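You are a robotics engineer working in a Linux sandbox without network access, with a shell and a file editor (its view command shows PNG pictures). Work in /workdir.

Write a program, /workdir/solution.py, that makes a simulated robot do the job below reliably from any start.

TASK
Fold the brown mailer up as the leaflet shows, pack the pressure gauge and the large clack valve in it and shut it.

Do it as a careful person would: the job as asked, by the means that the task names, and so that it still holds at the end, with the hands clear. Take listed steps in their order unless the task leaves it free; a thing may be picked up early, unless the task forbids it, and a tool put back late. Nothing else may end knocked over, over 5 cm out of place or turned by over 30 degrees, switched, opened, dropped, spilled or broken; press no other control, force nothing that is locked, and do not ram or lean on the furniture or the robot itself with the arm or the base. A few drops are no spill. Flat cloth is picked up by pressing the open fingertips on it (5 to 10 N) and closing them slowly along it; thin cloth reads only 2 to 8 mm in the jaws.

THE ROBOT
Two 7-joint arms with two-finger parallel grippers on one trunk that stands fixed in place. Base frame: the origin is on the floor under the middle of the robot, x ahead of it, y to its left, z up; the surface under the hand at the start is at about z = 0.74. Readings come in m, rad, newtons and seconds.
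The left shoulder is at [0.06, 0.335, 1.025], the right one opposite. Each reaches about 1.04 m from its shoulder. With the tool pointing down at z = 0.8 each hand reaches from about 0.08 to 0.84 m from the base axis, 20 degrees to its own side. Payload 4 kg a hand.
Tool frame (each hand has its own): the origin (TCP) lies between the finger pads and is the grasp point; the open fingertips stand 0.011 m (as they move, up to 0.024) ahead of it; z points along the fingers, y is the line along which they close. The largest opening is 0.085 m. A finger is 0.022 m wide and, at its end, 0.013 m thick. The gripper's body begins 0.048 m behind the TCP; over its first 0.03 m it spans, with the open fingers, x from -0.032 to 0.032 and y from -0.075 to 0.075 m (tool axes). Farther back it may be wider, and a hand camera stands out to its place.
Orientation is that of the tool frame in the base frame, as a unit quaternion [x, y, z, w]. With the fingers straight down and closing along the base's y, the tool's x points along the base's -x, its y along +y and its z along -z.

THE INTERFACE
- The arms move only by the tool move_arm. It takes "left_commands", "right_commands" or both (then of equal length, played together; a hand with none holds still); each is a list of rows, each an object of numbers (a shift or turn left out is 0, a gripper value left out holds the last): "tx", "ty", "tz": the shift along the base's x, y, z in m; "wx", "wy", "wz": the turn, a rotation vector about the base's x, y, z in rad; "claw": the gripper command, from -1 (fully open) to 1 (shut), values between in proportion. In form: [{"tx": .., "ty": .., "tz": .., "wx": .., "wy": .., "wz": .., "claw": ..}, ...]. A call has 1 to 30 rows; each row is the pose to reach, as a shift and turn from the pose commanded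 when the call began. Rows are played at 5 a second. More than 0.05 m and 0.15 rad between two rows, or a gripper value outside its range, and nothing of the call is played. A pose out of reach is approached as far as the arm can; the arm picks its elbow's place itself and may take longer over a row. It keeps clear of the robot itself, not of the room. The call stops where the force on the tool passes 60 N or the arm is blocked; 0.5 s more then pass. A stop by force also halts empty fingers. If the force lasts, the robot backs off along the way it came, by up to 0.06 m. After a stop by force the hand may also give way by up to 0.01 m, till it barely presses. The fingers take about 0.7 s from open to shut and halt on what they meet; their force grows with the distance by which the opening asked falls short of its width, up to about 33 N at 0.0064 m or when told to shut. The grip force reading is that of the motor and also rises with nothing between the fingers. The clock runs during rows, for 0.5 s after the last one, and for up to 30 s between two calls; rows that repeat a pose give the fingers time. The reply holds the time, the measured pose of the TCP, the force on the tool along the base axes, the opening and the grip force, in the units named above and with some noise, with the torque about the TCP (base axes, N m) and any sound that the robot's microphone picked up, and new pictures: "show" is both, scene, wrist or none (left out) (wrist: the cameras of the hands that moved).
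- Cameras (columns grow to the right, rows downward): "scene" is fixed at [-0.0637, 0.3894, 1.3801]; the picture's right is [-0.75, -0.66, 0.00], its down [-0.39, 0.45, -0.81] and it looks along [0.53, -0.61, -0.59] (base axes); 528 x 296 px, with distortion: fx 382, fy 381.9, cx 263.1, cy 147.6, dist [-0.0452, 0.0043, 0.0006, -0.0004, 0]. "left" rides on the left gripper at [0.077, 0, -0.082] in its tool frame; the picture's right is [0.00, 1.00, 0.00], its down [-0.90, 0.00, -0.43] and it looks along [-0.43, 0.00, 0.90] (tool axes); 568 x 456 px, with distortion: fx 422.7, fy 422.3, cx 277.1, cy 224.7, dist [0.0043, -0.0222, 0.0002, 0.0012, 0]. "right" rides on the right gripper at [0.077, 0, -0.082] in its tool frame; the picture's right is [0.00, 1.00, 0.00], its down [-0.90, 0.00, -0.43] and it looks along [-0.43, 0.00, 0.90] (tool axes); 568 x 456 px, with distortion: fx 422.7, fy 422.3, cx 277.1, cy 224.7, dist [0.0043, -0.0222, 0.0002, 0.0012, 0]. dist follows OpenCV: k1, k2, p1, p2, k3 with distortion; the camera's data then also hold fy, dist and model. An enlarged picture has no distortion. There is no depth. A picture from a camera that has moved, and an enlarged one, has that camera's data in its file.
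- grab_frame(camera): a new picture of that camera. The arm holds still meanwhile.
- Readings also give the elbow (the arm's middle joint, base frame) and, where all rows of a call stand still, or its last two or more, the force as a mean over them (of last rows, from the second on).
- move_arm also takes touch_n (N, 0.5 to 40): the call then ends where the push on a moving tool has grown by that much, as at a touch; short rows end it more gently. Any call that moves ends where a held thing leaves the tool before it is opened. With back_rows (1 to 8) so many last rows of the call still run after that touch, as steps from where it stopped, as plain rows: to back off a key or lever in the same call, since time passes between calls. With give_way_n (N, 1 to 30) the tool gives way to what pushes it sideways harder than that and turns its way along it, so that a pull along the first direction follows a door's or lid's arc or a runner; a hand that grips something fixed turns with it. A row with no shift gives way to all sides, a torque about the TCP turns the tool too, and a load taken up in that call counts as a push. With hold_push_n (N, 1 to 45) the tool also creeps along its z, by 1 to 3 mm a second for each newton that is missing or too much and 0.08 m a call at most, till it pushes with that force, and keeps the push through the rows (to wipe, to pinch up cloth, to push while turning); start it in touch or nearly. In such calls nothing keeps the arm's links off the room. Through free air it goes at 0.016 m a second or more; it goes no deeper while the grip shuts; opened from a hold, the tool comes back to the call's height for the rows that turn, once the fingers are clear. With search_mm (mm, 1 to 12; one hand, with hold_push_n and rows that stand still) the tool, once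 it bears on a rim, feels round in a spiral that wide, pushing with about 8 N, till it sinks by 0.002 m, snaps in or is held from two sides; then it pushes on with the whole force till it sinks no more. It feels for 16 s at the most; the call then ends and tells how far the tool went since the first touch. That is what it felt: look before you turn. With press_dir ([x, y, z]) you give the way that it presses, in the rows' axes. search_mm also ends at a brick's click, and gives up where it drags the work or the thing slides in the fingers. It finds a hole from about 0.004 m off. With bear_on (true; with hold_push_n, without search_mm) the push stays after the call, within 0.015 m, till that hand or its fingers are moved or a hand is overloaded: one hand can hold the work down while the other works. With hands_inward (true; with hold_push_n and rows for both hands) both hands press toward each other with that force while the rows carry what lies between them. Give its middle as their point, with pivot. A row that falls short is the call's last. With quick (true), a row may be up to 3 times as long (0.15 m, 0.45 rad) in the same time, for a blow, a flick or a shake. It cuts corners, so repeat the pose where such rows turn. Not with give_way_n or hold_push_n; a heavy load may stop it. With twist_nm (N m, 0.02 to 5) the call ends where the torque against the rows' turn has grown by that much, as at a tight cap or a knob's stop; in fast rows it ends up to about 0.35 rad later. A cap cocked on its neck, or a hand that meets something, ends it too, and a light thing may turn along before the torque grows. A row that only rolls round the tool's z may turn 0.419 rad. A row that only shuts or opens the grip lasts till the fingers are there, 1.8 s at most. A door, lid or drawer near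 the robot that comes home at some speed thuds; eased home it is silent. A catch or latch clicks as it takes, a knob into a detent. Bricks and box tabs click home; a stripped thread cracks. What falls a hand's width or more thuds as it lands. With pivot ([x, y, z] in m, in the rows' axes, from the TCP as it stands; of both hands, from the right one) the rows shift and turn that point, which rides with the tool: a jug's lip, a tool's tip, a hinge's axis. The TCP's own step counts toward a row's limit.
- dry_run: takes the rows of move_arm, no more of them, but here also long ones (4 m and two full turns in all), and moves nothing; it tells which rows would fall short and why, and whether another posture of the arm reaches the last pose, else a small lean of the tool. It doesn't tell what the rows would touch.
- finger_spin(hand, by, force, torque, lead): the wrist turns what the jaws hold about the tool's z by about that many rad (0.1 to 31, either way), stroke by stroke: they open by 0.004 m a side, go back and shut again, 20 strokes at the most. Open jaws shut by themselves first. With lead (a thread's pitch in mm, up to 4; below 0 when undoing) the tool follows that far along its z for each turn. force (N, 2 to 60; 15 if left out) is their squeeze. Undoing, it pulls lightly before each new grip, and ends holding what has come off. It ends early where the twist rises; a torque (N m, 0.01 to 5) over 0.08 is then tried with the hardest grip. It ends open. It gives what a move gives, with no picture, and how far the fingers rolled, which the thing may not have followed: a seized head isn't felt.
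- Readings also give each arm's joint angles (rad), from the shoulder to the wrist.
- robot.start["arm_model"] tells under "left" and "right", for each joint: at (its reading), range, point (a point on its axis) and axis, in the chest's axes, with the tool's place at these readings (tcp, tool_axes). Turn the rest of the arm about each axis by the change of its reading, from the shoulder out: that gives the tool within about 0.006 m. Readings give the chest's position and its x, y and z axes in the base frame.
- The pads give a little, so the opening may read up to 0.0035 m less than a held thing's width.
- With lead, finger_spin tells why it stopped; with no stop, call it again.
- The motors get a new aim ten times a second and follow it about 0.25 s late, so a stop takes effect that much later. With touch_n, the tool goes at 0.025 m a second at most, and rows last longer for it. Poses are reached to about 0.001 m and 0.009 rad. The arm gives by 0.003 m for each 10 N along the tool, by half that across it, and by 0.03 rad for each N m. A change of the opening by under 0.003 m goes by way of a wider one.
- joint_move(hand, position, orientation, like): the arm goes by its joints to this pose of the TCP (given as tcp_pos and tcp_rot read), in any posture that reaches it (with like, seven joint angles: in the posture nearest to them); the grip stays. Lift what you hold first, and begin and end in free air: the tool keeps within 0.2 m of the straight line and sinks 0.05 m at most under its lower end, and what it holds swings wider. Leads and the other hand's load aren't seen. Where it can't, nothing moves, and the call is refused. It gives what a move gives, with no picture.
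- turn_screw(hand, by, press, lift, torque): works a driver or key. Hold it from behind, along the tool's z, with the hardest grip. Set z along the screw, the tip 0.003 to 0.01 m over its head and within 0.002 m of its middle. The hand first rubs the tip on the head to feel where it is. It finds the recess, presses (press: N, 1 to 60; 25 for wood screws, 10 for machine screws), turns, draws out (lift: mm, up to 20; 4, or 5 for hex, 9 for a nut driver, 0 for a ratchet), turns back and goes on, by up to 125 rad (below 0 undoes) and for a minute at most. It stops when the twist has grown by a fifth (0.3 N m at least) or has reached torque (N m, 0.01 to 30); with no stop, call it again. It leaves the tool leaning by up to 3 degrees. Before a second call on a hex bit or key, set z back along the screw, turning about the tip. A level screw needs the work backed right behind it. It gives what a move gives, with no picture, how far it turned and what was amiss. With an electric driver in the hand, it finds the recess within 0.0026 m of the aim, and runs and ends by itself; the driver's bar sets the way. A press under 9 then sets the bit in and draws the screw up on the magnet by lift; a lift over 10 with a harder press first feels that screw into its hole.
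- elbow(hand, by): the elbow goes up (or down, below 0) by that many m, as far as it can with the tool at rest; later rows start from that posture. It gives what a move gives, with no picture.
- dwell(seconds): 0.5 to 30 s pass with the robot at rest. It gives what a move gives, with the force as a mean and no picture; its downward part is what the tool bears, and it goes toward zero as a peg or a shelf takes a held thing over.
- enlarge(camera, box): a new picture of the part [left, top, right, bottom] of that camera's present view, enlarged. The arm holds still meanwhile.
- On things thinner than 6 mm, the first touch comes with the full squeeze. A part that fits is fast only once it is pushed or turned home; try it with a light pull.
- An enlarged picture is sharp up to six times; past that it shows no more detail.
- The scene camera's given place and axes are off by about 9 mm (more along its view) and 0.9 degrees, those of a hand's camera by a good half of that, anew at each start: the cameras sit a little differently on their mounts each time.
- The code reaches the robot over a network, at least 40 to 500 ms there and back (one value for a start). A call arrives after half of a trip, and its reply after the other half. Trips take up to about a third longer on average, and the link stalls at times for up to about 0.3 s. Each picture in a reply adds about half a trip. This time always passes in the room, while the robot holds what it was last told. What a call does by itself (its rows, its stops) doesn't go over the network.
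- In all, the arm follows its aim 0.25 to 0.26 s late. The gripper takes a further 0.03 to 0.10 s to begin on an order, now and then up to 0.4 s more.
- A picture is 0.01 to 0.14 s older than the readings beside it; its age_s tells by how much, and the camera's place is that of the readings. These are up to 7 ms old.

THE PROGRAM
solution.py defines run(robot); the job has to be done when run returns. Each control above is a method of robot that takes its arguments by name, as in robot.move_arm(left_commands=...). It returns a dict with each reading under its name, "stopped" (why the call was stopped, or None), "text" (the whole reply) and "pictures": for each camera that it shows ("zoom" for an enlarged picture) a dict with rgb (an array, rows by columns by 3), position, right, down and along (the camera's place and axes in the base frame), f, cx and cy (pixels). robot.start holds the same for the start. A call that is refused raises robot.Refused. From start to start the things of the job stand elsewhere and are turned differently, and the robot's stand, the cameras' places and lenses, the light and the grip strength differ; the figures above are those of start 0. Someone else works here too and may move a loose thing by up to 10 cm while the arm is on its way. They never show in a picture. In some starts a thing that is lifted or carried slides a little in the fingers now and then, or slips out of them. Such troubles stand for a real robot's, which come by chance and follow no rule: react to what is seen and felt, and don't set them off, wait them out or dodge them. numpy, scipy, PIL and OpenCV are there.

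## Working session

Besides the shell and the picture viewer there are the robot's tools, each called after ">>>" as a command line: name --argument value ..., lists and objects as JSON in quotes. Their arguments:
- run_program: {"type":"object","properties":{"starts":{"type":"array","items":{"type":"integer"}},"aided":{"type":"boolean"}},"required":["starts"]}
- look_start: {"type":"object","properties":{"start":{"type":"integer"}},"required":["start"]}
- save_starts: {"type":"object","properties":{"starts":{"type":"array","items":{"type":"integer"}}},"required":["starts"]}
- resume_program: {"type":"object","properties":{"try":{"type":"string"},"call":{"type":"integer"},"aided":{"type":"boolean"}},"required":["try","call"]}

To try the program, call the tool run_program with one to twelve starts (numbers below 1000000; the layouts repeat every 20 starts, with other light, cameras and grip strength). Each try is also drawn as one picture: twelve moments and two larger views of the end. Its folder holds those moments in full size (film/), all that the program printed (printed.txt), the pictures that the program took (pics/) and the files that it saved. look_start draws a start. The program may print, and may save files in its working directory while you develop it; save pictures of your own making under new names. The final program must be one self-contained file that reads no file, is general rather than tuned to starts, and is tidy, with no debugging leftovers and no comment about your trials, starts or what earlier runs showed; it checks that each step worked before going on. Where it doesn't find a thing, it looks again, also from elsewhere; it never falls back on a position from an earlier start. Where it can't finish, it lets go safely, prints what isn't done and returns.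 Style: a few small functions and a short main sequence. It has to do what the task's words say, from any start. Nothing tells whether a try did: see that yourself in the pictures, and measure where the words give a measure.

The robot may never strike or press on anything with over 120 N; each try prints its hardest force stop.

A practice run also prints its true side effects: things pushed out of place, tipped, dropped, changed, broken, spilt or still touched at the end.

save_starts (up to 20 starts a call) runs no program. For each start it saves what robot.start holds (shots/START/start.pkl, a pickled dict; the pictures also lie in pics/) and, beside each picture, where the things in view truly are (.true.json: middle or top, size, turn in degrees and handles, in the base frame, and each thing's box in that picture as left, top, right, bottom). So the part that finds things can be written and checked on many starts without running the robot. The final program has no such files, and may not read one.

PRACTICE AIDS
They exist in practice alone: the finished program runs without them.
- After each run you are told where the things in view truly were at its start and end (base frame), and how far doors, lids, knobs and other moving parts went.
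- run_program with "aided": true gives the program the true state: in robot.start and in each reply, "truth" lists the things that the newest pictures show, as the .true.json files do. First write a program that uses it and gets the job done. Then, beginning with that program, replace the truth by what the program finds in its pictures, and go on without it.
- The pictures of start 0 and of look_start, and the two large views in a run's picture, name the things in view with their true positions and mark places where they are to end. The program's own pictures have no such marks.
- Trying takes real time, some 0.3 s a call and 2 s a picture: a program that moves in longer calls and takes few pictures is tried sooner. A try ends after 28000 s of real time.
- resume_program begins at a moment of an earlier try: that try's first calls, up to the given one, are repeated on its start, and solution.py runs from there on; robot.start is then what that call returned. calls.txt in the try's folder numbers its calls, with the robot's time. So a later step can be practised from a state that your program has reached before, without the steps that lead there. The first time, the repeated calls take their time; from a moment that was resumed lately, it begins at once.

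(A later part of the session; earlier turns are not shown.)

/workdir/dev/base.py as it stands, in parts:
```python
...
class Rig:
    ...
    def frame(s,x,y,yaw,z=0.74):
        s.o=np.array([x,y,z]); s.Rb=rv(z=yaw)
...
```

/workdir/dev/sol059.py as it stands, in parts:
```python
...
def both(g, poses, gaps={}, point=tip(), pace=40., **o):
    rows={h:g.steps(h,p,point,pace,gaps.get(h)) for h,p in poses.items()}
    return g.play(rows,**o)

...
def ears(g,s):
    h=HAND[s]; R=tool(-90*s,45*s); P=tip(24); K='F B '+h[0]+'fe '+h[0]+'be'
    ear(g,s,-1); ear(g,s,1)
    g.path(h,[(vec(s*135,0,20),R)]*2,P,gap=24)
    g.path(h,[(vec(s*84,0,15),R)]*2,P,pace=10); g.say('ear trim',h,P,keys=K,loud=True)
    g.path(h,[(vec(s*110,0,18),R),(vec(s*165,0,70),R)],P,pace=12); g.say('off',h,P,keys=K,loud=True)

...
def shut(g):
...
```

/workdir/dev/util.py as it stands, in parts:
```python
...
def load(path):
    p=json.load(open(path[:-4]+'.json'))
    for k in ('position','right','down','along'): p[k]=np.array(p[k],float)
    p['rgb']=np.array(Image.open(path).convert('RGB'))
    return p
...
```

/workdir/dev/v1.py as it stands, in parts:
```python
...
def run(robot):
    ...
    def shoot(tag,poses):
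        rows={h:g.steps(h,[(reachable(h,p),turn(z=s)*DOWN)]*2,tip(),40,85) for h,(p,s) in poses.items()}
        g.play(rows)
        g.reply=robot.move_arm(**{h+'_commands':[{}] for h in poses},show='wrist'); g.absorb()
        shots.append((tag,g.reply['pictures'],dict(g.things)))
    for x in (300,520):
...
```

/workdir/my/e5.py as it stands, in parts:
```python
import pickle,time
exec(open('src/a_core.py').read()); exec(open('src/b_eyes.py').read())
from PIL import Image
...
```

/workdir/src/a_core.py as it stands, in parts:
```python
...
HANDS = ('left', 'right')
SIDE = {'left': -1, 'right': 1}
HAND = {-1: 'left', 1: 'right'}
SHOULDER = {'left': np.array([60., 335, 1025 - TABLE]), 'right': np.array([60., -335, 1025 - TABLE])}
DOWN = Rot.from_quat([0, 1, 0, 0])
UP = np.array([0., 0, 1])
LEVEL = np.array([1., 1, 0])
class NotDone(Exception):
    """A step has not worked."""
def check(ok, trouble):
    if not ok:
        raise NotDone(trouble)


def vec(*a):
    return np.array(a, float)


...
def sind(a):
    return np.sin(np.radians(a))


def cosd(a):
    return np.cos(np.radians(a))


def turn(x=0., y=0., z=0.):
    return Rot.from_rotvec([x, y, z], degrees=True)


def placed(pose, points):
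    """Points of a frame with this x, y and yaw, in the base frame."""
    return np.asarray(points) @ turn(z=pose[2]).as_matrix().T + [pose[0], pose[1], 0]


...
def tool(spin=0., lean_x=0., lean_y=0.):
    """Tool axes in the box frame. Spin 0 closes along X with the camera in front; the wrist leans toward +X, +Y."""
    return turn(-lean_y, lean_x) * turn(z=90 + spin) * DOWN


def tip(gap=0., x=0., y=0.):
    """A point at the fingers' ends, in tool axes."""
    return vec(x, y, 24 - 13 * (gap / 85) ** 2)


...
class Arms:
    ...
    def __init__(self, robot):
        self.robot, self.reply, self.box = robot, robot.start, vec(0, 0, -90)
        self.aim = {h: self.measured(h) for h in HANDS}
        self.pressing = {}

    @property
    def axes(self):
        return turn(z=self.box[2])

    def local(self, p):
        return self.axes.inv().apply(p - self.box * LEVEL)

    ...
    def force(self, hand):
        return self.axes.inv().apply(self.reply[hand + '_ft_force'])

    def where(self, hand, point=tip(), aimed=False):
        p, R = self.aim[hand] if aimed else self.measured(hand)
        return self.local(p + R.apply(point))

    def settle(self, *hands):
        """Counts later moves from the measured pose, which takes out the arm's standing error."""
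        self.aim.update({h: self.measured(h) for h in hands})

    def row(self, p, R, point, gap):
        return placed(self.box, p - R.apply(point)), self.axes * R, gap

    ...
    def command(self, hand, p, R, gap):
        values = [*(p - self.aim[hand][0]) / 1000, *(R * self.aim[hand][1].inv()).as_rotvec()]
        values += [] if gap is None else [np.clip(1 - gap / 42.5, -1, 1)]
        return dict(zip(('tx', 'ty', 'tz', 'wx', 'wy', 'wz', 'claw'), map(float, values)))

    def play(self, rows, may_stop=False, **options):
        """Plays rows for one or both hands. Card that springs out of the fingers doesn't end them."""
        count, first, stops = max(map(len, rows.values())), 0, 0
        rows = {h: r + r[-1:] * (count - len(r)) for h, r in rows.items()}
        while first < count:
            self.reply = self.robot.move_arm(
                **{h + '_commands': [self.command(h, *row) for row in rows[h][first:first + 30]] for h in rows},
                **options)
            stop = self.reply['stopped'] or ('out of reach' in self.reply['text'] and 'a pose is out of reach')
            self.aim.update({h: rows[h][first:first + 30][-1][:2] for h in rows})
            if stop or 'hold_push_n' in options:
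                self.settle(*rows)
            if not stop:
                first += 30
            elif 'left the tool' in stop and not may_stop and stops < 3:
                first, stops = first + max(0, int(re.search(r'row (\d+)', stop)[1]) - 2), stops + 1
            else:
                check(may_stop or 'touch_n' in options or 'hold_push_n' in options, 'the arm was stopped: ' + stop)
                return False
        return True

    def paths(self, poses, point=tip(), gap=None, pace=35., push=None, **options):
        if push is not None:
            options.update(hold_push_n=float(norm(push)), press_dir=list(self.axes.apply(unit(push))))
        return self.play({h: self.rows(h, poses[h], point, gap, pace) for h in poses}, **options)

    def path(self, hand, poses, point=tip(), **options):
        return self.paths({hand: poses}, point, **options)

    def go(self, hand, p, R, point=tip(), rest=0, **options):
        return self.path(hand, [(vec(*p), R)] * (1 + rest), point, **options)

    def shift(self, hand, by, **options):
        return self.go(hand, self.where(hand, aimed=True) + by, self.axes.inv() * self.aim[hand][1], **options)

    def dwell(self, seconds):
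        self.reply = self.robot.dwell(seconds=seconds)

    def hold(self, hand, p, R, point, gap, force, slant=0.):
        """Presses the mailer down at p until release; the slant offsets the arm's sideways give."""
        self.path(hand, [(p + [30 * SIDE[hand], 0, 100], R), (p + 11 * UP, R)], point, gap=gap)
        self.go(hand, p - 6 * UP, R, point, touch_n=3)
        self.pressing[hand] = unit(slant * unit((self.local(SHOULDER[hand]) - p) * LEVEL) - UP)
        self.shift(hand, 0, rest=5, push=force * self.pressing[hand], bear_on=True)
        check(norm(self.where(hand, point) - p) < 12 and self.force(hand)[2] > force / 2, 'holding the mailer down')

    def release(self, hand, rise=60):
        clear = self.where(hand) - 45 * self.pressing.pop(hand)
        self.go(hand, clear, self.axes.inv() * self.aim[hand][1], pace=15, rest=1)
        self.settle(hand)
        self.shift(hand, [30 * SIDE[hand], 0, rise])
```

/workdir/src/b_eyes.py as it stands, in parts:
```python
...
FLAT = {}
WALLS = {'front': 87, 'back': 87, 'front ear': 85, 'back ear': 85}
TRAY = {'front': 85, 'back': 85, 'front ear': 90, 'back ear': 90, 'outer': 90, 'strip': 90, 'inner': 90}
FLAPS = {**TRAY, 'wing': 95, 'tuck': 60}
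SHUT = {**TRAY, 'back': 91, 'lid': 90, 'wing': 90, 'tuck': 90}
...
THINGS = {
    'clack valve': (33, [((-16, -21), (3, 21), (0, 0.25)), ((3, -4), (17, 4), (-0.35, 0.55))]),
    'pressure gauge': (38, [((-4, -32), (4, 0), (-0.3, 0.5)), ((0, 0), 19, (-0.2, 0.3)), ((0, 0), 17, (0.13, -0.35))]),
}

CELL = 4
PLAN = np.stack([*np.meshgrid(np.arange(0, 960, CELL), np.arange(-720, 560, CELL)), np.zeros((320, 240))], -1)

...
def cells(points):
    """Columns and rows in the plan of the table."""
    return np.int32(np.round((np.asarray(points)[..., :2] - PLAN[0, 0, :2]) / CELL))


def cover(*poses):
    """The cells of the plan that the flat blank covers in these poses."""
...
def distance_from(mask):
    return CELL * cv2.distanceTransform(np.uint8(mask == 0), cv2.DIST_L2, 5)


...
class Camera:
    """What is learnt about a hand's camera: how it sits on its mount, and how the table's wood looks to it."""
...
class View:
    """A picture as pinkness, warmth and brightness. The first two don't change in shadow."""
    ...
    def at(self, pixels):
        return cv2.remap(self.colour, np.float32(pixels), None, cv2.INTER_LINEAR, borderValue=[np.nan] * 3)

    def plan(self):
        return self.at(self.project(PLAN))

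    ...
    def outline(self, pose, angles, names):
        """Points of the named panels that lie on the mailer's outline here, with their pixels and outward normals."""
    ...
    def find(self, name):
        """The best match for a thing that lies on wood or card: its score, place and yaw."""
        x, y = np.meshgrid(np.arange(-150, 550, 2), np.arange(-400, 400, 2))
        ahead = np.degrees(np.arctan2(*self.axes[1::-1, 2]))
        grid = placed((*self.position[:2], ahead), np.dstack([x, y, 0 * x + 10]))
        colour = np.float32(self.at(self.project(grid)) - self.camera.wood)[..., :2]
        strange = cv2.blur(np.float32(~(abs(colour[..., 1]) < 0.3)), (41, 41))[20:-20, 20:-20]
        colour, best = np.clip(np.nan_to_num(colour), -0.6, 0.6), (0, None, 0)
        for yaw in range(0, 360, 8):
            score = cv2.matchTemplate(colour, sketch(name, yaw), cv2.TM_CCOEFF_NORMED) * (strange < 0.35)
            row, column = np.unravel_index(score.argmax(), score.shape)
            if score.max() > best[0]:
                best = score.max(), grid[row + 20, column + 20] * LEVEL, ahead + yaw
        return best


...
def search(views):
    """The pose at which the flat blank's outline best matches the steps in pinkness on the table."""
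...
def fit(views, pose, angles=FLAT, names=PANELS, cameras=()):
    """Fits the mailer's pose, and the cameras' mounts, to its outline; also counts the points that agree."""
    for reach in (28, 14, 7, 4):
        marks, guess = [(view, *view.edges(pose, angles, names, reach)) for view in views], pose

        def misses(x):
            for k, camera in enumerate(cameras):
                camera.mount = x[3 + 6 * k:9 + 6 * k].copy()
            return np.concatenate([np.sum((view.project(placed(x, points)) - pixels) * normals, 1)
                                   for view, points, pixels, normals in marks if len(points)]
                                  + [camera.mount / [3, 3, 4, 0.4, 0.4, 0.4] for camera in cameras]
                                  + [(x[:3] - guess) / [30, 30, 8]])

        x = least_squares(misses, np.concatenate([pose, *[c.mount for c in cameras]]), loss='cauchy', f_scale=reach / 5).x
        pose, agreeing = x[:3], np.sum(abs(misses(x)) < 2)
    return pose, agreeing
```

```bash
cd /workdir; grep -h "left the tool" -r runs/05*/calls.txt | head -2; grep -rh "left the tool" runs/0*/printed.txt | awk '{print length, $0}' | sort -n | tail -2 | cut -c1-400; nproc; python3 - <<'E'
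import re
s=open('src/a_core.py').read()
s=s.replace("""        self.pressing = {}
""","""        self.grip, self.pressing, self.clicks = {h: 85. for h in HANDS}, {}, 0
""")
old=s[s.index("    def play(self"):s.index("    def paths(self")]
new='''    def distance(self, rows, k):
        return sum(norm(rows[h][k][0] - self.aim[h][0]) + 300 * (rows[h][k][1] * self.aim[h][1].inv()).magnitude()
                   for h in rows)

    def play(self, rows, may_stop=False, **options):
        """Plays rows for one or both hands; False if cut short. Card that springs from the fingers doesn't end them."""
        count, first, stops = max(map(len, rows.values())), 0, 0
        rows = {h: r + r[-1:] * (count - len(r)) for h, r in rows.items()}
        may_stop = may_stop or 'touch_n' in options or 'hold_push_n' in options
        while first < count:
            self.reply = self.robot.move_arm(
                **{h + '_commands': [self.command(h, *row) for row in rows[h][first:first + 30]] for h in rows},
                **options)
            stop, self.clicks = self.reply['stopped'], self.clicks + self.reply['text'].count('click')
            for hand in rows:
                p, R, gap = rows[hand][first:first + 30][-1]
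                self.aim[hand], self.grip[hand] = (p, R), self.grip[hand] if gap is None else gap
            if stop or 'hold_push_n' in options:
                self.settle(*rows)
            if stop and 'left the tool' in stop and not may_stop and stops < 3:
                played = range(first, first + int(re.search(r'row (\\d+)', stop)[1]))
                first, stops = min(played, key=lambda k: self.distance(rows, k)), stops + 1
            elif stop:
                check(may_stop, 'the arm was stopped: ' + stop)
                return False
            else:
                first += 30
        return 'out of reach' not in self.reply['text']

'''
s=s.replace(old,new)
open('src/a_core.py','w').write(s)
s=open('src/b_eyes.py').read()
s=s.replace("""        x, y = np.meshgrid(np.arange(-150, 550, 2), np.arange(-400, 400, 2))
""","""        height = self.position[2]
        x, y = np.meshgrid(np.arange(-60, 1.2 * height, 2), np.arange(-0.9 * height, 0.9 * height, 2))
""")
open('src/b_eyes.py','w').write(s)
E
```

```text
87    stopped: stopped in row 8 (left hand): the held thing left the tool; the commanded p
87    stopped: stopped in row 8 (right hand): the held thing left the tool; the commanded 
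2
```

```bash
cd /workdir; cat > src/c_place.py <<'E'


# ---------------------------------------------------------------- finding the mailer and the things

MIDDLE = vec(0, 45, 0)


def wrist_offset(hand, p):
    """From the shoulder to the wrist of an upright hand with its fingertips at p."""
    return p + 334 * UP - SHOULDER[hand]


def least_spin(hand, places):
    """How far the hand must be spun, its own way round, to keep the wrist off its limit at these places."""
    return 20 + max(-SIDE[hand] * np.degrees(np.arctan2(*wrist_offset(hand, p)[1::-1])) for p in places)


class Job(Arms):
    """The arms, with their cameras and the places where these last saw the things."""

    def __init__(self, robot):
        super().__init__(robot)
        self.cameras, self.things = {h: Camera() for h in HANDS}, {}

    def upright(self, p, spin=0.):
        """The pose in the box frame of a hand that points down at p of the base frame."""
        return self.local(p), self.axes.inv() * turn(z=spin) * DOWN

    def look(self, places, spin=0.):
        """Brings open hands up, across and down to these places of the base frame and returns what they see."""
        poses = {}
        for hand, p in places.items():
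            wrist, here = wrist_offset(hand, p), self.where(hand, tip(85), aimed=True)
            p = p - wrist * LEVEL * max(0, 1 - np.sqrt(680 ** 2 - wrist[2] ** 2) / norm(wrist * LEVEL))
            there, R = self.upright(p, -SIDE[hand] * max(spin, least_spin(hand, [p]) - 8))
            top = max(here[2], there[2]) * UP
            poses[hand] = [(here * LEVEL + top, self.turned(hand)), (there * LEVEL + top, R), (there, R)]
        self.paths(poses, tip(85), gap=85, may_stop=True)
        if self.paths({h: poses[h][-1:] for h in poses}, tip(85), may_stop=True, show='wrist'):
            self.settle(*poses)
        return [View(self.reply['pictures'][h], self.cameras[h]) for h in poses]

    def look_at_mailer(self, ahead, height, hands=HANDS, spin=0.):
        return self.look({h: placed(self.box, MIDDLE) + [ahead, -170 * SIDE[h], height] for h in hands}, spin)


def find_blank(job):
    """Looks over the whole table for the flat blank."""
    views = []
    for x in (300, 520):
        views += job.look({h: vec(x, -70 - 200 * SIDE[h], 340) for h in HANDS})
    job.box = search(views)
    return views


def survey(job):
    """Finds the blank, calibrates the cameras on it and finds the things; returns the plan of the bare table."""
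    for _ in range(3):
        wide = find_blank(job)
        views = job.look_at_mailer(-60, 280) + job.look_at_mailer(40, 280, spin=180) + job.look_at_mailer(0, 200, spin=250)
        job.box, share = fit(wide + views, job.box, cameras=job.cameras.values())
        if share > 0.4:
            break
    check(share > 0.4, 'finding the flat mailer')
    ring, plans = abs(distance_from(cover(job.box)) - 26) < 14, [(view.camera, view.plan()) for view in wide + views]
    for camera in job.cameras.values():
        camera.wood = np.nanmedian([plan[ring] for owner, plan in plans if owner is camera], (0, 1))
    bare = np.any([(abs(plan - camera.wood) < [0.07, 0.2, 1]).all(2) for camera, plan in plans], 0)
    locate(job, FLAT)
    for name in THINGS:
        score, job.things[name], _ = max((view.find(name) for view in wide[::2]), key=lambda found: found[0])
        if score < LIKENESS:
            sight(job, name)
    return cv2.medianBlur(np.uint8(bare), 5) > cover(job.box)


def locate(job, angles, hands=HANDS):
    """Measures where the mailer is, folded to these angles, and returns the views."""
    for attempt in range(3):
        views = job.look_at_mailer(-85, 220 + 50 * attempt, hands)
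        pose, share = fit(views, job.box, angles)
        if share > 0.4:
            job.box = pose
            return views
        if angles is FLAT and hands is HANDS:
            find_blank(job)
    raise NotDone('finding the mailer again')


def sight(job, name):
    """Finds a thing's place and yaw from close above, searching the table if it isn't where it was."""
    lookouts = [job.things[name] + 260 * UP] + [vec(x, y, 300) for x, y in ((300, 200), (520, 200), (520, 0), (300, 0))]
    place = job.things[name] + 110 * UP
    for _ in range(12):
        score, p, yaw = job.look({'left': place - [20, 0, 0]})[0].find(name)
        if score > LIKENESS and norm(p + 110 * UP - place) < 45:
            job.things[name] = p
            return p, yaw
        if score < LIKENESS and not lookouts:
            break
        place = p + 110 * UP if score > LIKENESS else lookouts.pop(0)
    raise NotDone('finding the ' + name)


# ---------------------------------------------------------------- carrying the things

def pick(job, name):
    """Grips a thing across its width with the left hand and lifts it a little; False if the jaws miss it."""
    width, (p, yaw) = THINGS[name][0], sight(job, name)
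    least = least_spin('left', [p])
    (p, R), P = job.upright(p, (yaw - 90 - least) % 180 + least), tip(width)
    job.path('left', [(p + 110 * UP, R), (p + 28 * UP, R)], P, gap=width + 26)
    if job.go('left', p + 4 * UP, R, P, touch_n=5):
        job.shift('left', 0, gap=0, rest=3)
        if abs(job.gap('left') - width) < 3:
            return job.go('left', p + 28 * UP, R, P, may_stop=True)
    job.shift('left', 0, gap=width + 26, rest=2)
    return False


def carry(job, name, way, height):
    """Picks a thing up, takes it along way(its place) and sets it down at the end, again if it slips out."""
    width = THINGS[name][0]
    for _ in range(5):
        if not pick(job, name):
            continue
        poses, P = way(job.where('left', tip(width))), tip(width)
        if job.path('left', poses, P, pace=25, may_stop=True):
            job.go('left', poses[-1][0] * LEVEL + height * UP, poses[-1][1], P, touch_n=4)
        job.things[name], held = placed(job.box, job.where('left', P)) * LEVEL, job.gap('left') > width - 5
        arrived = norm((job.where('left', P) - poses[-1][0]) * LEVEL) < 8
        job.shift('left', 0, gap=width + 8, rest=2)
        job.shift('left', 85 * UP)
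        if held and arrived:
            return
    raise NotDone('carrying the ' + name)


def room_left(goal, way):
    """How far each cell of the plan lies from the blank on its way and from the hands at work on it."""
    busy = cover(*way)
    cv2.fillConvexPoly(busy, cells(placed(goal, [(0, -60, 0), (-250, -60, 0), (-250, 60, 0), (0, 60, 0)])), 1)
    cv2.circle(busy, cells(placed(goal, [-124, 60, 0])), 70 // CELL, 1, -1)
    return distance_from(busy)


def park(job, name, room, bare):
    """Puts a thing on the nearest free spot of the table."""
    cost = norm(PLAN - job.things[name], axis=2) + 3 * np.maximum(PLAN[..., 0] - 600, 0)
    free = (room > 65) & (distance_from(~bare) > 45) & (PLAN[..., 1] > 0) & (PLAN[..., 0] < 700)
    for other in THINGS.keys() - {name}:
        free &= norm(PLAN - job.things[other], axis=2) > 85
    check(free.any(), 'finding room for the ' + name)
    spot = PLAN[free][cost[free].argmin()]
    carry(job, name, lambda start: [job.upright(spot + 28 * UP, max(0, least_spin('left', [spot])))], 4)


# ---------------------------------------------------------------- setting the blank out

def work_place(bare, blank):
    """The table's near edge, and the pose in which the blank lies square, in easy reach and clear of the leaflet."""
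    x, y = PLAN[0, :, 0], PLAN[:, 0, 1]
    edge = x[np.argmax(bare.sum(0) > 30)]
    blocked = (bare | (distance_from(cover(blank)) < 10))[abs(y + 120) < 80].mean(0) < 0.6
    leaflet = min(x[blocked & (x > edge + 300)], default=x[-1])
    return edge, vec(min(max(420, edge + 70), leaflet - 300), -120, -90)


def route(start, goal):
    """Poses that shift the blank's middle to its goal and then turn the blank about it."""
    a, b, sweep = placed(start, MIDDLE), placed(goal, MIDDLE), (goal[2] - start[2] + 180) % 360 - 180
    steps = [(p, start[2]) for p in np.linspace(a, b, int(norm(b - a) / 15) + 2)]
    steps += [(b, start[2] + yaw) for yaw in np.linspace(0, sweep, int(abs(sweep) / 5) + 2)]
    return [vec(*(p - turn(z=yaw).apply(MIDDLE))[:2], yaw) for p, yaw in steps]


def ease(way, corner, edge):
    """How many poses of the way the hands manage in this corner and the opposite one, and with what margin."""
    margins = []
    for pose in way:
        left, right = placed(pose, [corner, -corner])
        reaches = vec(norm(wrist_offset('left', left)), norm(wrist_offset('right', right)))
        margin = min(*700 - reaches, *reaches - 240, left[1] - right[1], left[0] - edge, right[0] - edge)
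        if margin < 0 or abs(pose[2] - way[0][2]) > 100:
            break
        margins.append(margin)
    return len(margins), min(margins, default=0)


def slide(job, way, edge):
    """Slides the blank along its way, as far as two shut hands in opposite corners of its outline can take it."""
    corner = max((vec(136.3 * a, 65.5 * b, 0) for a in (-1, 1) for b in (-1, 1)), key=lambda c: ease(way, c, edge))
    way = way[:ease(way, corner, edge)[0]]
    check(len(way) > 1, 'reaching the flat mailer')
    above, along, sweep = {}, {}, way[-1][2] - way[0][2]
    for hand, pin in (('left', corner), ('right', -corner)):
        s, places = SIDE[hand], [placed(pose, pin + 0.5 * UP) for pose in way]
        least = least_spin(hand, places) + max(0, s * sweep)
        spin = -s * ((-s * (way[0][2] + 90) - least) % 180 + least)
        along[hand] = [job.upright(p, spin + pose[2] - way[0][2]) for p, pose in zip(places, way)]
        above[hand] = [(pin + 8 * np.sign(pin) + z * UP, along[hand][0][1]) for z in (200, 12, 12)]
    job.paths(above, gap=0, may_stop=True)
    job.settle(*HANDS)
    if job.paths({h: [(above[h][-1][0] - 11.5 * UP, above[h][-1][1])] for h in HANDS}, touch_n=6):
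        job.paths(along, may_stop=True)


def set_out(job, bare):
    """Brings the blank to the work place, after moving the things out of its way."""
    edge, goal = work_place(bare, job.box)
    for _ in range(9):
        way = route(job.box, goal)
        room = room_left(goal, way)
        crowded = [name for name, p in job.things.items() if room[tuple(cells(p)[::-1])] < 55]
        if crowded:
            job.look({'right': vec(420, -380, 300)})
            park(job, crowded[0], room, bare)
        elif norm(job.box[:2] - goal[:2]) < 6 and abs(way[-1][2] - way[0][2]) < 2.5:
            return
        else:
            slide(job, way, edge)
        locate(job, FLAT)
    raise NotDone('laying the flat mailer square')
E
python3 - <<'E'
s=open('/workdir/src/a_core.py').read()
s=s.replace('''    def settle(self''','''    def turned(self, hand):
        return self.axes.inv() * self.aim[hand][1]

    def settle(self''')
s=s.replace("self.axes.inv() * self.aim[hand][1], **options)","self.turned(hand), **options)")
s=s.replace("self.go(hand, clear, self.axes.inv() * self.aim[hand][1], pace","self.go(hand, clear, self.turned(hand), pace")
open('/workdir/src/a_core.py','w').write(s)
s=open('/workdir/src/b_eyes.py').read()
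s=s.replace('''
CELL = 4''','''LIKENESS = 0.66

CELL = 4''')
old=s[s.index("        x = least_squares"):]
new='''        x = least_squares(misses, np.concatenate([pose, *[c.mount for c in cameras]]), loss='cauchy', f_scale=reach / 5).x
        pose, agreeing = x[:3], np.sum(abs(misses(x)[:-3]) < 2)
    return pose, agreeing / max(40, sum(np.isfinite(view.at(view.outline(pose, angles, names)[1][None])[0, :, 0]).sum()
                                        for view in views))
'''
s=s.replace(old,new).replace("also counts the points that agree","also gives the share of it that agrees")
open('/workdir/src/b_eyes.py','w').write(s)
E
cat > my/e6.py <<'E'
import json,glob,pickle,time
for f in 'a_core b_eyes c_place'.split(): exec(open('src/%s.py'%f).read())
np.set_printoptions(precision=0,suppress=True,linewidth=150)
L={0:(368,-149,-93,0),1:(433,-122,-120,90),2:(353,-259,-111,110),3:(481,-114,-103,150),4:(408,-259,-99,0),5:(456,4,-120,40),6:(345,-204,-68,0),7:(451,-131,-124,100),8:(313,-96,-68,0),9:(440,-117,144,105),10:(492,-150,-96,100),11:(488,-144,-133,100),12:(452,-174,-1,0),13:(322,-256,-76,0),14:(494,-77,164,100),15:(470,-14,-147,0),16:(507,86,-159,55),17:(461,-58,178,100),18:(506,-248,6,55),19:(379,-126,-103,60)}
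for s,(x,y,yaw,off) in L.items():
  for o in (off,150) if abs(yaw+90)>60 else (off,):
    edge=190+o; goal=vec(min(max(420,edge+70),676+o-300),-120,-90); box=vec(x,y,yaw); out=''
    for k in range(6):
        way=route(box,goal)
        c=max((vec(136.3*a,65.5*b,0) for a in (-1,1) for b in (-1,1)),key=lambda c:ease(way,c,edge)); n,m=ease(way,c,edge)
        out+=' %d/%d m%.0f'%(n,len(way),m)
        if n==len(way) or n<2: break
        box=way[n-1]; out+=str(box)
    print(s,o,out)
for s in (3,9,13,16,18):
    S=pickle.load(open('runs/060_start%d/shots.pkl'%s,'rb')); M,p=pickle.load(open('my/cal%d.pkl'%s,'rb'))
    C={h:Camera() for h in HANDS}
    V=[[View(q,C[h]) for h,q in x[1].items()] for x in S]
    views=sum(V[:5],[]); t=time.time()
    box,share=fit(views,p+[8,-6,2],cameras=C.values())
    ring, plans = abs(distance_from(cover(box)) - 26) < 14, [(view.camera, view.plan()) for view in views]
    for camera in C.values():
        camera.wood = np.nanmedian([plan[ring] for owner, plan in plans if owner is camera], (0, 1))
    bare = np.any([(abs(plan - camera.wood) < [0.07, 0.2, 1]).all(2) for camera, plan in plans], 0)
    bare=cv2.medianBlur(np.uint8(bare), 5) > cover(box)
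    print(s,'share %.2f'%share,work_place(bare,box),'single %.2f'%fit(V[5],box)[1],'wrong',[round(fit(V[5],box+d)[1],2) for d in ([60,0,0],[0,70,0],[-50,50,0],[90,-30,10])],round(time.time()-t,1))
E
python3 my/e6.py
```

```text
0 0  6/6 m120
1 90  11/11 m74
2 110  19/19 m41
3 150  9/9 m14
4 0  14/14 m120
5 40  17/17 m120
6 0  13/13 m43
7 100  12/12 m64
8 0  13/13 m23
9 105  19/33 m2[448. -78. 202.] 17/17 m51
9 150  13/33 m3[470. -75. 173.] 3/23 m3[470. -75. 173.] 3/23 m3[470. -75. 173.] 3/23 m3[470. -75. 173.] 3/23 m3[470. -75. 173.] 3/23 m3[470. -75. 173.]
10 100  10/10 m64
11 100  17/17 m64
12 0  23/23 m27
12 150  0/22 m0
13 0  15/15 m35
14 100  12/26 m7[448. -78. 203.] 17/17 m57
14 150  6/26 m2[470. -75. 174.] 3/23 m2[470. -75. 174.] 3/23 m2[470. -75. 174.] 3/23 m2[470. -75. 174.] 3/23 m2[470. -75. 174.] 3/23 m2[470. -75. 174.]
15 0  21/21 m50
16 55  28/28 m84
16 150  28/28 m5
17 100  23/23 m32
17 150  0/23 m0
18 55  29/29 m69
18 150  5/29 m3[ 485. -200.    6.] 1/25 m3
19 60  9/9 m96
3 share 0.67 (np.float64(344.0), array([ 420., -120.,  -90.])) single 0.61 wrong [np.float64(0.08), np.float64(0.03), np.float64(0.1), np.float64(0.09)] 11.3
9 share 0.47 (np.float64(296.0), array([ 420., -120.,  -90.])) single 0.59 wrong [np.float64(0.06), np.float64(0.09), np.float64(0.15), np.float64(0.07)] 9.4
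13 share 0.75 (np.float64(204.0), array([ 392., -120.,  -90.])) single 0.75 wrong [np.float64(0.04), np.float64(0.03), np.float64(0.09), np.float64(0.03)] 9.2
16 share 0.76 (np.float64(252.0), array([ 420., -120.,  -90.])) single 0.70 wrong [np.float64(0.15), np.float64(0.09), np.float64(0.03), np.float64(0.08)] 9.2
18 share 0.56 (np.float64(252.0), array([ 420., -120.,  -90.])) single 0.53 wrong [np.float64(0.15), np.float64(0.06), np.float64(0.06), np.float64(0.06)] 10.5
```

```bash
cd /workdir; sed -i 's/share > 0.4/share > AGREEMENT/' src/c_place.py; sed -i 's/^LIKENESS = 0.66/LIKENESS, AGREEMENT = 0.66, 0.3/' src/b_eyes.py
cat > src/d_fold.py <<'E'


# ---------------------------------------------------------------- raising the front and back walls

FRONT, BACK = vec(0, -1, 0), vec(0, 1, 0)
BACK_CREASED = {'back': 14.5}
FRONT_UP = {'back': 14.5, 'front': 87, 'front ear': -14}


def arc(out, length, angle):
    return length * (out * cosd(angle) + UP * sind(angle))


def on_wall(x, out, angle, radius=50):
    """A point on the outer face of the front or the back wall."""
    return vec(x, 0, 1.5) + 51.5 * out + arc(out, radius, angle) + arc(out, 1.5, angle - 90)


def hold_floor(job, x, y):
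    job.hold('left', vec(x, y, 3), tool(0, -32), tip(y=7.5), 0, 38, slant=0.35)


def hold_flap(job, s):
    job.hold(HAND[s], vec(s * 146, 0, 10), tool(-90 * s, 45 * s), tip(85), 80, 35)


def pin(job, hold, angles):
    """Holds the mailer down with the left hand and measures it with the right, again if it had been moved."""
    for _ in range(3):
        expected = job.box
        hold()
        locate(job, angles, ['right'])
        if norm(job.box - expected) < 6:
            return
        job.release('left')
    raise NotDone('holding the mailer down')


def lift_edge(job, x, length, push, top):
    """Lifts the front edge by friction about a crease that far behind it, then lets it go; False if it slipped."""
    R, P, edge = tool(), tip(x=-11), vec(x, -112, 0)
    beside, crease, lifted = edge + 8 * FRONT, edge - length * FRONT, True
    job.path('right', [(beside + [60, -15, 110], R), (beside + 50 * UP, R)] + [(beside + 8 * UP, R)] * 2, P, gap=0)
    job.settle('right')
    job.path('right', [(beside - 0.3 * UP, R)] * 2 + [(edge + 2 * FRONT - 0.3 * UP, R)], P)
    job.shift('right', 0, rest=3, push=-push * FRONT)
    for low in range(0, top, 18):
        start = job.where('right', P) - arc(FRONT, length, low)
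        job.path('right', [(start + arc(FRONT, length, a), R) for a in np.linspace(low, low + 18, 7)[1:]], P,
                 pace=7, push=-arc(FRONT, push, low + 4))
        lifted = norm(job.where('right', P) - crease) > length - 9
        if not lifted:
            break
    job.path('right', [(crease + arc(FRONT, length + 10, a), R) for a in (low + 10, top * 0.6, top / 3, top / 3)], P, pace=25)
    job.settle('right')
    return lifted


def crease_back(job):
    """Bends the back crease once, so that the lid's end stands off the table."""
    for attempt in range(3):
        pin(job, lambda: hold_floor(job, -22, 85), FLAT)
        lifted = lift_edge(job, -22, 163, 12 + 2 * attempt, 54)
        job.shift('right', [80, 0, 60])
        job.release('left')
        if lifted:
            return
    raise NotDone('creasing the back wall')


def overbend(job, x, out, R):
    """Holds a wall far over for a while, so that it springs back to upright; False if the finger feels no wall."""
    P = tip(x=-11)
    job.path('right', [(on_wall(x, out, a), R) for a in (135, 150, 150)], P, pace=4)
    p = job.where('right', P)
    reached = np.degrees(np.arctan2(p[2] - 1.5, p @ out - 51.5))
    job.go('right', on_wall(x, out, 150 + np.clip(145.3 - reached, 0, 8)), R, P, pace=4)
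    job.dwell(8)
    return norm(job.force('right')) > 3


def raise_front(job):
    R, leant, P = tool(), tool(0, 15), tip(x=-11)
    pin(job, lambda: hold_floor(job, 24, 25), BACK_CREASED)
    check(any(lift_edge(job, 24, 60, 16 + attempt, 36) for attempt in range(3)), 'lifting the front wall')
    job.path('right', [(vec(24, y, z), R) for y, z in ((-120, 22), (-120, 2), (-114, 2))], P, pace=25)
    job.shift('right', 0, rest=5, push=4 * BACK)
    start = job.where('right', P) - arc(FRONT, 60, 13)
    job.path('right', [(start + arc(FRONT, 60, a), R) for a in np.linspace(13, 45, 8)[1:]], P, pace=10, push=4 * BACK)
    job.path('right', [(vec(35, -75, 31), tool(0, 6)), (vec(55, -45, 32), leant), (on_wall(55, FRONT, 122, 46), leant),
                       (on_wall(55, FRONT, 133), leant)], P, pace=12)
    felt = overbend(job, 55, FRONT, leant)
    away = [on_wall(55, FRONT, 130), on_wall(55, FRONT, 110), vec(55, -80, 50), vec(55, -85, 90)]
    job.path('right', [(p, leant) for p in away], P, pace=15)
    job.release('left', 110)
    check(felt, 'raising the front wall')


def raise_back(job):
    """Pushes the back wall up by the lid's end, then slides down the lid onto the wall itself."""
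    R, P, rest = tool(-180), tip(x=-11), BACK_CREASED['back']

    def at(a):
        if a > 90:
            return on_wall(0.4 * a - 76, BACK, a, np.interp(a, [90, 97, 105, 115, 122, 130], [205, 150, 125, 100, 75, 50])), R
        return vec(-40, 51.5, 1.5 - np.interp(a, [rest, rest + 10, 88], [34, 28, 8])) + arc(BACK, 211, a), R

    pin(job, lambda: hold_flap(job, -1), FRONT_UP)
    job.path('right', [(vec(60, 100, 160), tool(-90)), (vec(-40, 272, 130), R), (vec(-40, 272, 18), R),
                       (vec(-40, 260, 18), R)], P, gap=0)
    job.path('right', [at(a) for a in [*np.linspace(rest, 30, 8), *np.linspace(32, 90, 24), *np.linspace(92, 128, 18)]], P)
    felt = overbend(job, -22, BACK, R)
    job.path('right', [at(a) for a in (140, 128, 122, 115, 105, 97, 90)] + [(vec(-40, 170, z), R) for z in (205, 260)], P)
    job.path('right', [(vec(150, 170, 260), tool(-120, 20)), (vec(220, 0, 150), tool(-90, 45))])
    check(felt, 'raising the back wall')


# ---------------------------------------------------------------- folding the ears in

def fold_ear(job, s, end):
    """Sweeps an ear far inward with a fingertip and holds it there a moment."""
    def at(a):
        r = np.interp(a, [40, 90], [43, 38])
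        return (vec(s * (80 + r * cosd(a)), end * (53 - r * sind(a)), np.interp(a, [100, 140], [14, 15.5])),
                tool(-90 * s, s * np.interp(a, [100, 140], [45, 55])))

    R = at(0)[1]
    sweep = [*np.arange(-35, 10, 7), *np.linspace(14, 143, 14), *[143] * 17, *np.arange(130, 40, -15)]
    job.path(HAND[s], [(vec(s * 175, end * 90, 70), R), (vec(s * 120, end * 88, 14), R), *map(at, sweep),
                       (vec(s * 140, end * 25, 30), R), (vec(s * 175, end * 25, 70), R)], gap=0)


def fold_ears(job, s):
    """Folds both ears of a side in and nudges them into line."""
    hand, R, P = HAND[s], tool(-90 * s, 45 * s), tip(24)
    fold_ear(job, s, -1)
    fold_ear(job, s, 1)
    job.path(hand, [(vec(s * 135, 0, 20), R)] * 3, P, gap=24)
    job.path(hand, [(vec(s * x, 0, z), R) for x, z in ((84, 15), (84, 15), (84, 15), (110, 18), (165, 70))], P, pace=10)


def square_walls(job):
    """Nudges the front and back walls upright again."""
    R = tool()
    job.path('left', [(vec(-150, -70, 130), tool(45, -20)), (vec(-35, -98, 110), R), (vec(-35, -95, 45), R)], gap=0)
    job.path('left', [(vec(-35, y, 45), R) for y in (-75, -62, -62, -62)], pace=6)
    job.path('left', [(vec(-35, y, z), R) for y, z in ((-90, 45), (-90, 100), (-40, 240), (160, 240), (160, 185))])
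    job.path('left', [(vec(-35, y, z), R) for y, z in ((90, 188), (53, 195), (53, 195), (53, 195))], pace=12)
    job.path('left', [(vec(-35, 95, 195), R), (vec(-35, 95, 245), R), (vec(-170, 20, 245), R)])


def fold_all_ears(job):
    fold_ears(job, 1)
    hold_flap(job, 1)
    job.release('left', 40)
    fold_ears(job, -1)
    square_walls(job)
    job.release('right', 40)
    locate(job, WALLS)


# ---------------------------------------------------------------- raising the side walls and rolling them over

def outer_tip(s, gap):
    return tip(max(gap, 3), y=-s * max(gap, 3) / 2)


def key_of(job, sides=(-1, 1)):
    """X and Z of the outer fingertip, the outward lean and the gap, as a mean over hands in mirror image."""
    keys = []
    for s in sides:
        x, _, z = job.where(HAND[s], outer_tip(s, job.grip[HAND[s]]), aimed=True)
        keys.append((s * x, z, np.degrees(np.arcsin(-s * job.turned(HAND[s]).apply(UP)[0])), job.grip[HAND[s]]))
    return np.mean(keys, 0)


def jaws(job, keys, sides=(-1, 1), y=0., pace=8., **options):
    """Moves hands in mirror image through such keys. The gap changes in steps that the gripper takes directly."""
    rows, a = {HAND[s]: [] for s in sides}, key_of(job, sides)
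    gap = a[3]
    for b in np.array(keys, float):
        for x, z, lean, wanted in np.linspace(a, b, int(max(abs(b - a) / [pace, pace, 5, 9])) + 2)[1:]:
            gap = wanted if abs(wanted - gap) >= 3.5 or wanted == 0 else gap
            for s in sides:
                rows[HAND[s]].append(job.row(vec(s * x, y, z), tool(0, s * lean), outer_tip(s, gap), gap))
        a = b
    job.play(rows, **options)


def bend_flaps(job):
    """Lifts the ends of both side flaps by friction, so that their upper creases give way."""
    squeeze = dict(hold_push_n=5.5, hands_inward=True)
    job.paths({h: [(vec(SIDE[h] * 178, 0, 100), tool(0, 4 * SIDE[h]))] for h in HANDS}, tip(85), gap=85)
    jaws(job, [(219, 8, 4, 85)] * 2, pace=30)
    job.settle(*HANDS)
    jaws(job, [(219, -0.3, 4, 85), (219, -0.3, 4, 85), (213, -0.3, 4, 85)])
    jaws(job, [(213, -0.3, 4, 85)] * 6, **squeeze)
    x = key_of(job)[0]
    jaws(job, [(x + 58 * (cosd(a) - 1), 68 * sind(a), 4, 85) for a in np.linspace(0, 40, 14)[1:]], **squeeze)
    x = key_of(job)[0]
    jaws(job, [(x - 8, 49, 4, 85), (x - 14, 52, 4, 85)], pace=4)
    jaws(job, [(203, 46, 4, 85), (214, 35, 10, 70), (222, 18, 20, 45), (220, 4, 20, 45)])


def pinch_flaps(job):
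    """Pushes the flaps' ends upright and pinches them; False if a hand holds no card."""
    jaws(job, [(220, 3, 20, 45), (205, 3, 20, 45), (195.3, 16, 24, 45), (183.3, 29, 28, 45), (170.3, 38.4, 30, 45)], pace=6)
    jaws(job, [(147, 30, 0, 30)] + [(147, 30, 0, 0)] * 3)
    return all(1.5 < job.gap(hand) < 5 for hand in HANDS)


def raise_sides(job):
    """Draws the outer walls up by the flaps' ends, then pushes them upright and the ends over the ears."""
    def link(a):
        return 147 + 59 * (cosd(a) - cosd(7)), 30 + 59 * (sind(a) - sind(7)), 0, 0

    bend_flaps(job)
    check(pinch_flaps(job), 'gripping the side flaps')
    jaws(job, map(link, [*np.linspace(12, 66, 11), *[66] * 7, 58, 50, 42, 34, 34]))
    x, z = link(34)[:2]
    jaws(job, [(x + 30, z + 6, 0, 60), (x + 30, z + 6, 0, 60), (x + 45, 125, 5, 60)], pace=15)
    jaws(job, [(235, 110, 25, 60), (225, 30, 33, 60)], pace=20)
    jaws(job, [(150, 24, 48, 60), (115, 32, 48, 60), (86, 44, 48, 60), (86, 44, 48, 60)], y=-8)
    jaws(job, [astride(165, 40, 44), astride(180, 40, 42), astride(200, 40, 36), astride(200, 40, 36)], y=-8)


def astride(angle, radius, height):
    """The key that has one fingertip on the outer wall at this height, the other on the inner wall at this angle."""
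    x = 85 - (77.5 + radius * cosd(angle) + 1.5 * sind(angle))
    z = height - (63 + radius * sind(angle) - 1.5 * cosd(angle))
    return 85, height, np.degrees(np.arctan2(-z, x)), np.hypot(x, z)


def latch_side(job, s):
    """Rolls an inner wall down, pinches it to the outer one and presses on top till its tab is in the slot."""
    hand, clicks = HAND[s], job.clicks
    for key in [astride(220, 46, 28), astride(237, 52, 17), (85, 11, 0, 27)] + [(85, 8, 0, gap) for gap in (20, 14, 9, 0)]:
        jaws(job, [key] * 2, [s], y=-8)
    thickness = job.gap(hand)
    jaws(job, [(90, 8, 0, 22)] * 3, [s], y=-8)
    jaws(job, [(90, 80, 0, 22)], [s], y=-8, pace=20)
    job.go(hand, (s * 80, -8, 76), tool(), gap=0, rest=2)
    job.go(hand, (s * 80, -8, 60), tool(), touch_n=15)
    job.path(hand, [(vec(s * 80, -8, 80), tool()), (vec(s * 190, -8, 130), tool(0, s * 15))])
    check(thickness < 12 and job.clicks > clicks, f'latching the {hand} side wall')


# ---------------------------------------------------------------- packing

def pack(job, name, x):
    """Brings a thing low to the left wall, lifts it over and sets it on the mailer's floor."""
    R = tool(0, -np.sign(x) * 8, -2)

    def way(start):
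        wide = min(start[0], -225) if start[1] > 0 else start[0]
        low = [start, vec(wide, start[1], 28), vec(wide, -5, 28), vec(-150, -5, 28), vec(-140, -5, 80)]
        return [(p, tool()) for p in low] + [(vec(x, -3, 80), R), (vec(x, -3, 25), R)]

    carry(job, name, way, 8)
    job.go('left', (-170, -40, 130), tool())


# ---------------------------------------------------------------- folding the lid's flaps and shutting it

def on_lid(x, up, inward=0., angle=-4.):
    """A point of the lid, shut by this angle. The back wall comes upright as the lid starts to shut."""
    hinge = vec(x, np.interp(angle, [-4, 10], [56.8, 54]), 62.4)
    return hinge + arc(FRONT, up, 90 - angle) + arc(FRONT, inward, -angle)


def on_wing(s, angle, up=48):
    return on_lid(s * (72 + 38 * cosd(angle)), up, 38 * sind(angle))


def on_tuck(angle):
    out = 1.5 + 11 * abs(cosd(angle))
    return on_lid(35, 99.6 + 42 * cosd(angle) + out * sind(angle), 42 * sind(angle) - out * cosd(angle))


def fold_left_wing(job):
    """While the right hand steadies the lid, the left folds its wing flat onto it and keeps hold of both."""
    R, p = tool(-90, 45), on_lid(52, 60)
    job.path('right', [(vec(200, 0, 170), tool(-45, 30)), (p - 90 * R.apply(UP), R)], gap=45)
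    job.go('right', p, R, pace=20, rest=1)
    job.shift('right', 0, gap=0, rest=2)
    check(job.gap('right') > 1.5, 'gripping the lid')
    R, P = tool(90, -45), tip(60, y=34)
    job.path('left', [(vec(-190, 20, 170), tool(45, -30)), (on_wing(-1, -30) + [-50, 0, 50], R), (on_wing(-1, -30), R)], P, gap=60)
    job.path('left', [(on_wing(-1, a, np.interp(a, [30, 125], [48, 43])), R)
                      for a in [*np.linspace(-30, 30, 9), *np.linspace(42, 125, 8), 125, 125]], P)
    job.go('left', on_lid(-50, 43, 1), R, gap=0, rest=3)
    check(job.gap('left') > 5, 'folding the left wing')
    job.shift('right', 0, gap=30, rest=2)
    job.shift('right', -100 * job.turned('right').apply(UP))


def fold_flaps(job):
    fold_left_wing(job)
    R = tool(-90, 45)
    sweep = [-35, *np.linspace(-27, 22, 8), *np.linspace(34, 140, 8), *[140] * 16, *np.linspace(120, 45, 5)]
    job.go('right', on_wing(1, -35) + [45, 0, 45], R, gap=0)
    job.path('right', [(on_wing(1, a), R) for a in sweep] + [(on_lid(140, 90, 35), R)])
    R = tool(0, 18)
    sweep = [-15, *np.linspace(-8, 27, 6), *np.linspace(40, 112, 8), *[112] * 5, *np.linspace(100, 40, 5)]
    job.path('right', [(on_lid(140, 190, 20), tool(-45, 30)), (on_lid(45, 190, -35), R)])
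    job.path('right', [(on_tuck(a), R) for a in sweep] + [(on_lid(50, 180, 20), R)])
    job.go('left', on_lid(-50, 43, 14), tool(90, -45), gap=50, rest=2)
    job.shift('left', [-90, -10, 50], pace=15)
    job.go('left', (-200, -20, 170), tool(60, -30))
    locate(job, FLAPS)


def shut_lid(job):
    """One fingertip swings the lid down while the other keeps the tuck bent, till the tuck is inside the front wall."""
    def at(angle, clear=0):
        lean = np.interp(angle, [0, 55], [-8, 20])
        up = 99.6 - 39 * cosd(70 - angle + lean) / sind(110)
        return on_lid(32, up, -1.5 - clear, angle), tool(-90, 0, -lean)

    job.hold('left', vec(-77, -15, 66), tool(-90, -30), tip(30, x=-11), 30, 18)
    P, (p, R) = tip(42, y=21), at(-3, 4.5)
    job.path('right', [(vec(150, 20, 240), tool(-60)), (p + 75 * UP, R), (p + 65 * UP, R)], P, gap=42)
    job.path('right', [(p, R)] * 3 + [at(a) for a in np.arange(0, 66, 2)] + [at(66)] * 3, P, pace=8)
    p, R = at(66)[0], tool(-90)
    job.go('right', p, R, P, pace=8, rest=1)
    job.play({'right': [job.row(p, R, tip(gap, y=gap / 2), gap) for gap in (50, 58, 66, 75, 85, 85)]})
    P = tip(85, y=42.5)
    job.path('right', [(on_lid(32, 29 + a / 2, -1.5, a), R) for a in (70, 74, 78, 82, 82)], P, pace=4)
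    job.go('right', (32, -18, 61), R, P, pace=3, touch_n=12)
    job.dwell(6)
    job.go('right', (32, -18, 72), R, P, pace=3, rest=3)
    job.go('right', (32, -18, 130), R, P, pace=10)
    job.release('left', 40)
    locate(job, SHUT)
E
cat > src/e_main.py <<'E'


# ---------------------------------------------------------------- the job

def let_go(job):
    for hand in list(job.pressing):
        job.release(hand)
    for hand in HANDS:
        job.shift(hand, 0, gap=max(job.gap(hand), 20) + 10, rest=3, may_stop=True)
        job.shift(hand, max(0, 260 - job.where(hand)[2]) * UP, pace=20, may_stop=True)


def run(robot):
    job = Job(robot)
    try:
        set_out(job, survey(job))
        crease_back(job)
        raise_front(job)
        raise_back(job)
        fold_all_ears(job)
        raise_sides(job)
        latch_side(job, -1)
        latch_side(job, 1)
        for name, x in (('clack valve', 27), ('pressure gauge', -25)):
            locate(job, TRAY)
            pack(job, name, x)
        locate(job, TRAY)
        fold_flaps(job)
        shut_lid(job)
        print('The mailer is folded, packed and shut.')
    except (NotDone, robot.Refused) as trouble:
        print('Not done:', trouble)
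        let_go(job)
E
cat > src/shim.py <<'E'


import pickle, sys, time, traceback
_SHORT={'front wall':'F','back wall':'B','lid':'L','tuck flap':'T'}
for _sd in ('left','right'):
    for _k,_v in {'front ear':'fe','back ear':'be','outer wall':'o','wall top':'t','inner wall':'i','lid wing':'w'}.items(): _SHORT[_sd+' '+_k]=_sd[0]+_v
_LOG=[]; _NOTES=[]
class Spy:
    def __init__(s,robot): s.r=robot; s.start=robot.start; s.Refused=robot.Refused
    def __getattr__(s,name):
        def call(**kw):
            f=sys._getframe(1); stack=[]; job=None
            while f and f.f_code.co_name!='run':
                stack.append('%s:%d'%(f.f_code.co_name,f.f_lineno))
                if isinstance(f.f_locals.get('self'),Arms): job=f.f_locals['self']
                f=f.f_back
            r=getattr(s.r,name)(**kw)
            want={}
            for h in HANDS:
                if h+'_commands' in kw:
                    c=kw[h+'_commands'][-1]; p,R=job.aim[h]
                    want[h]=(p+1000*vec(*[c.get(k,0) for k in('tx','ty','tz')]),(Rot.from_rotvec([c.get(k,0) for k in('wx','wy','wz')])*R).as_quat(),len(kw[h+'_commands']))
            e={k:v for k,v in r.items() if k!='pictures'}
            e.update(stack=stack[::-1],call=name,opts={k:v for k,v in kw.items() if 'commands' not in k},box=job.box.copy(),want=want,notes=list(_NOTES),things=dict(job.things),
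                     cams={h:(c.mount.copy(),c.wood) for h,c in job.cameras.items()},pictures=r.get('pictures') or {},cpu=time.process_time())
            _NOTES.clear(); _LOG.append(e)
            return r
        return call
def _noting(name,f,fmt):
    def g(*a,**k):
        r=f(*a,**k); _NOTES.append((name,fmt(a,r))); return r
    return g
fit=_noting('fit',fit,lambda a,r:r)
View.find=_noting('find',View.find,lambda a,r:(a[1],*r))
_run=run
def run(robot):
    try: _run(Spy(robot))
    except Exception: traceback.print_exc(file=sys.stdout)
    finally: pickle.dump((_LOG,_NOTES),open('log.pkl','wb'))
E
cat > src/mk.sh <<'E'
#!/bin/sh
cd /workdir; cat src/a_core.py src/b_eyes.py src/c_place.py src/d_fold.py src/e_main.py > solution.py
[ "$1" = dbg ] && cat src/shim.py >> solution.py
[ -n "$2" ] && cat "$2" >> solution.py
python3 -m py_compile solution.py; wc -l solution.py
E
chmod +x src/mk.sh; src/mk.sh dbg
python3 - <<'E'
for f in 'a_core b_eyes c_place d_fold'.split(): exec(open('/workdir/src/%s.py'%f).read())
print(tool(-90,-30).apply([1,0,0]))
E
```

```text
1030 solution.py
[-0.8660254  0.        -0.5      ]
```

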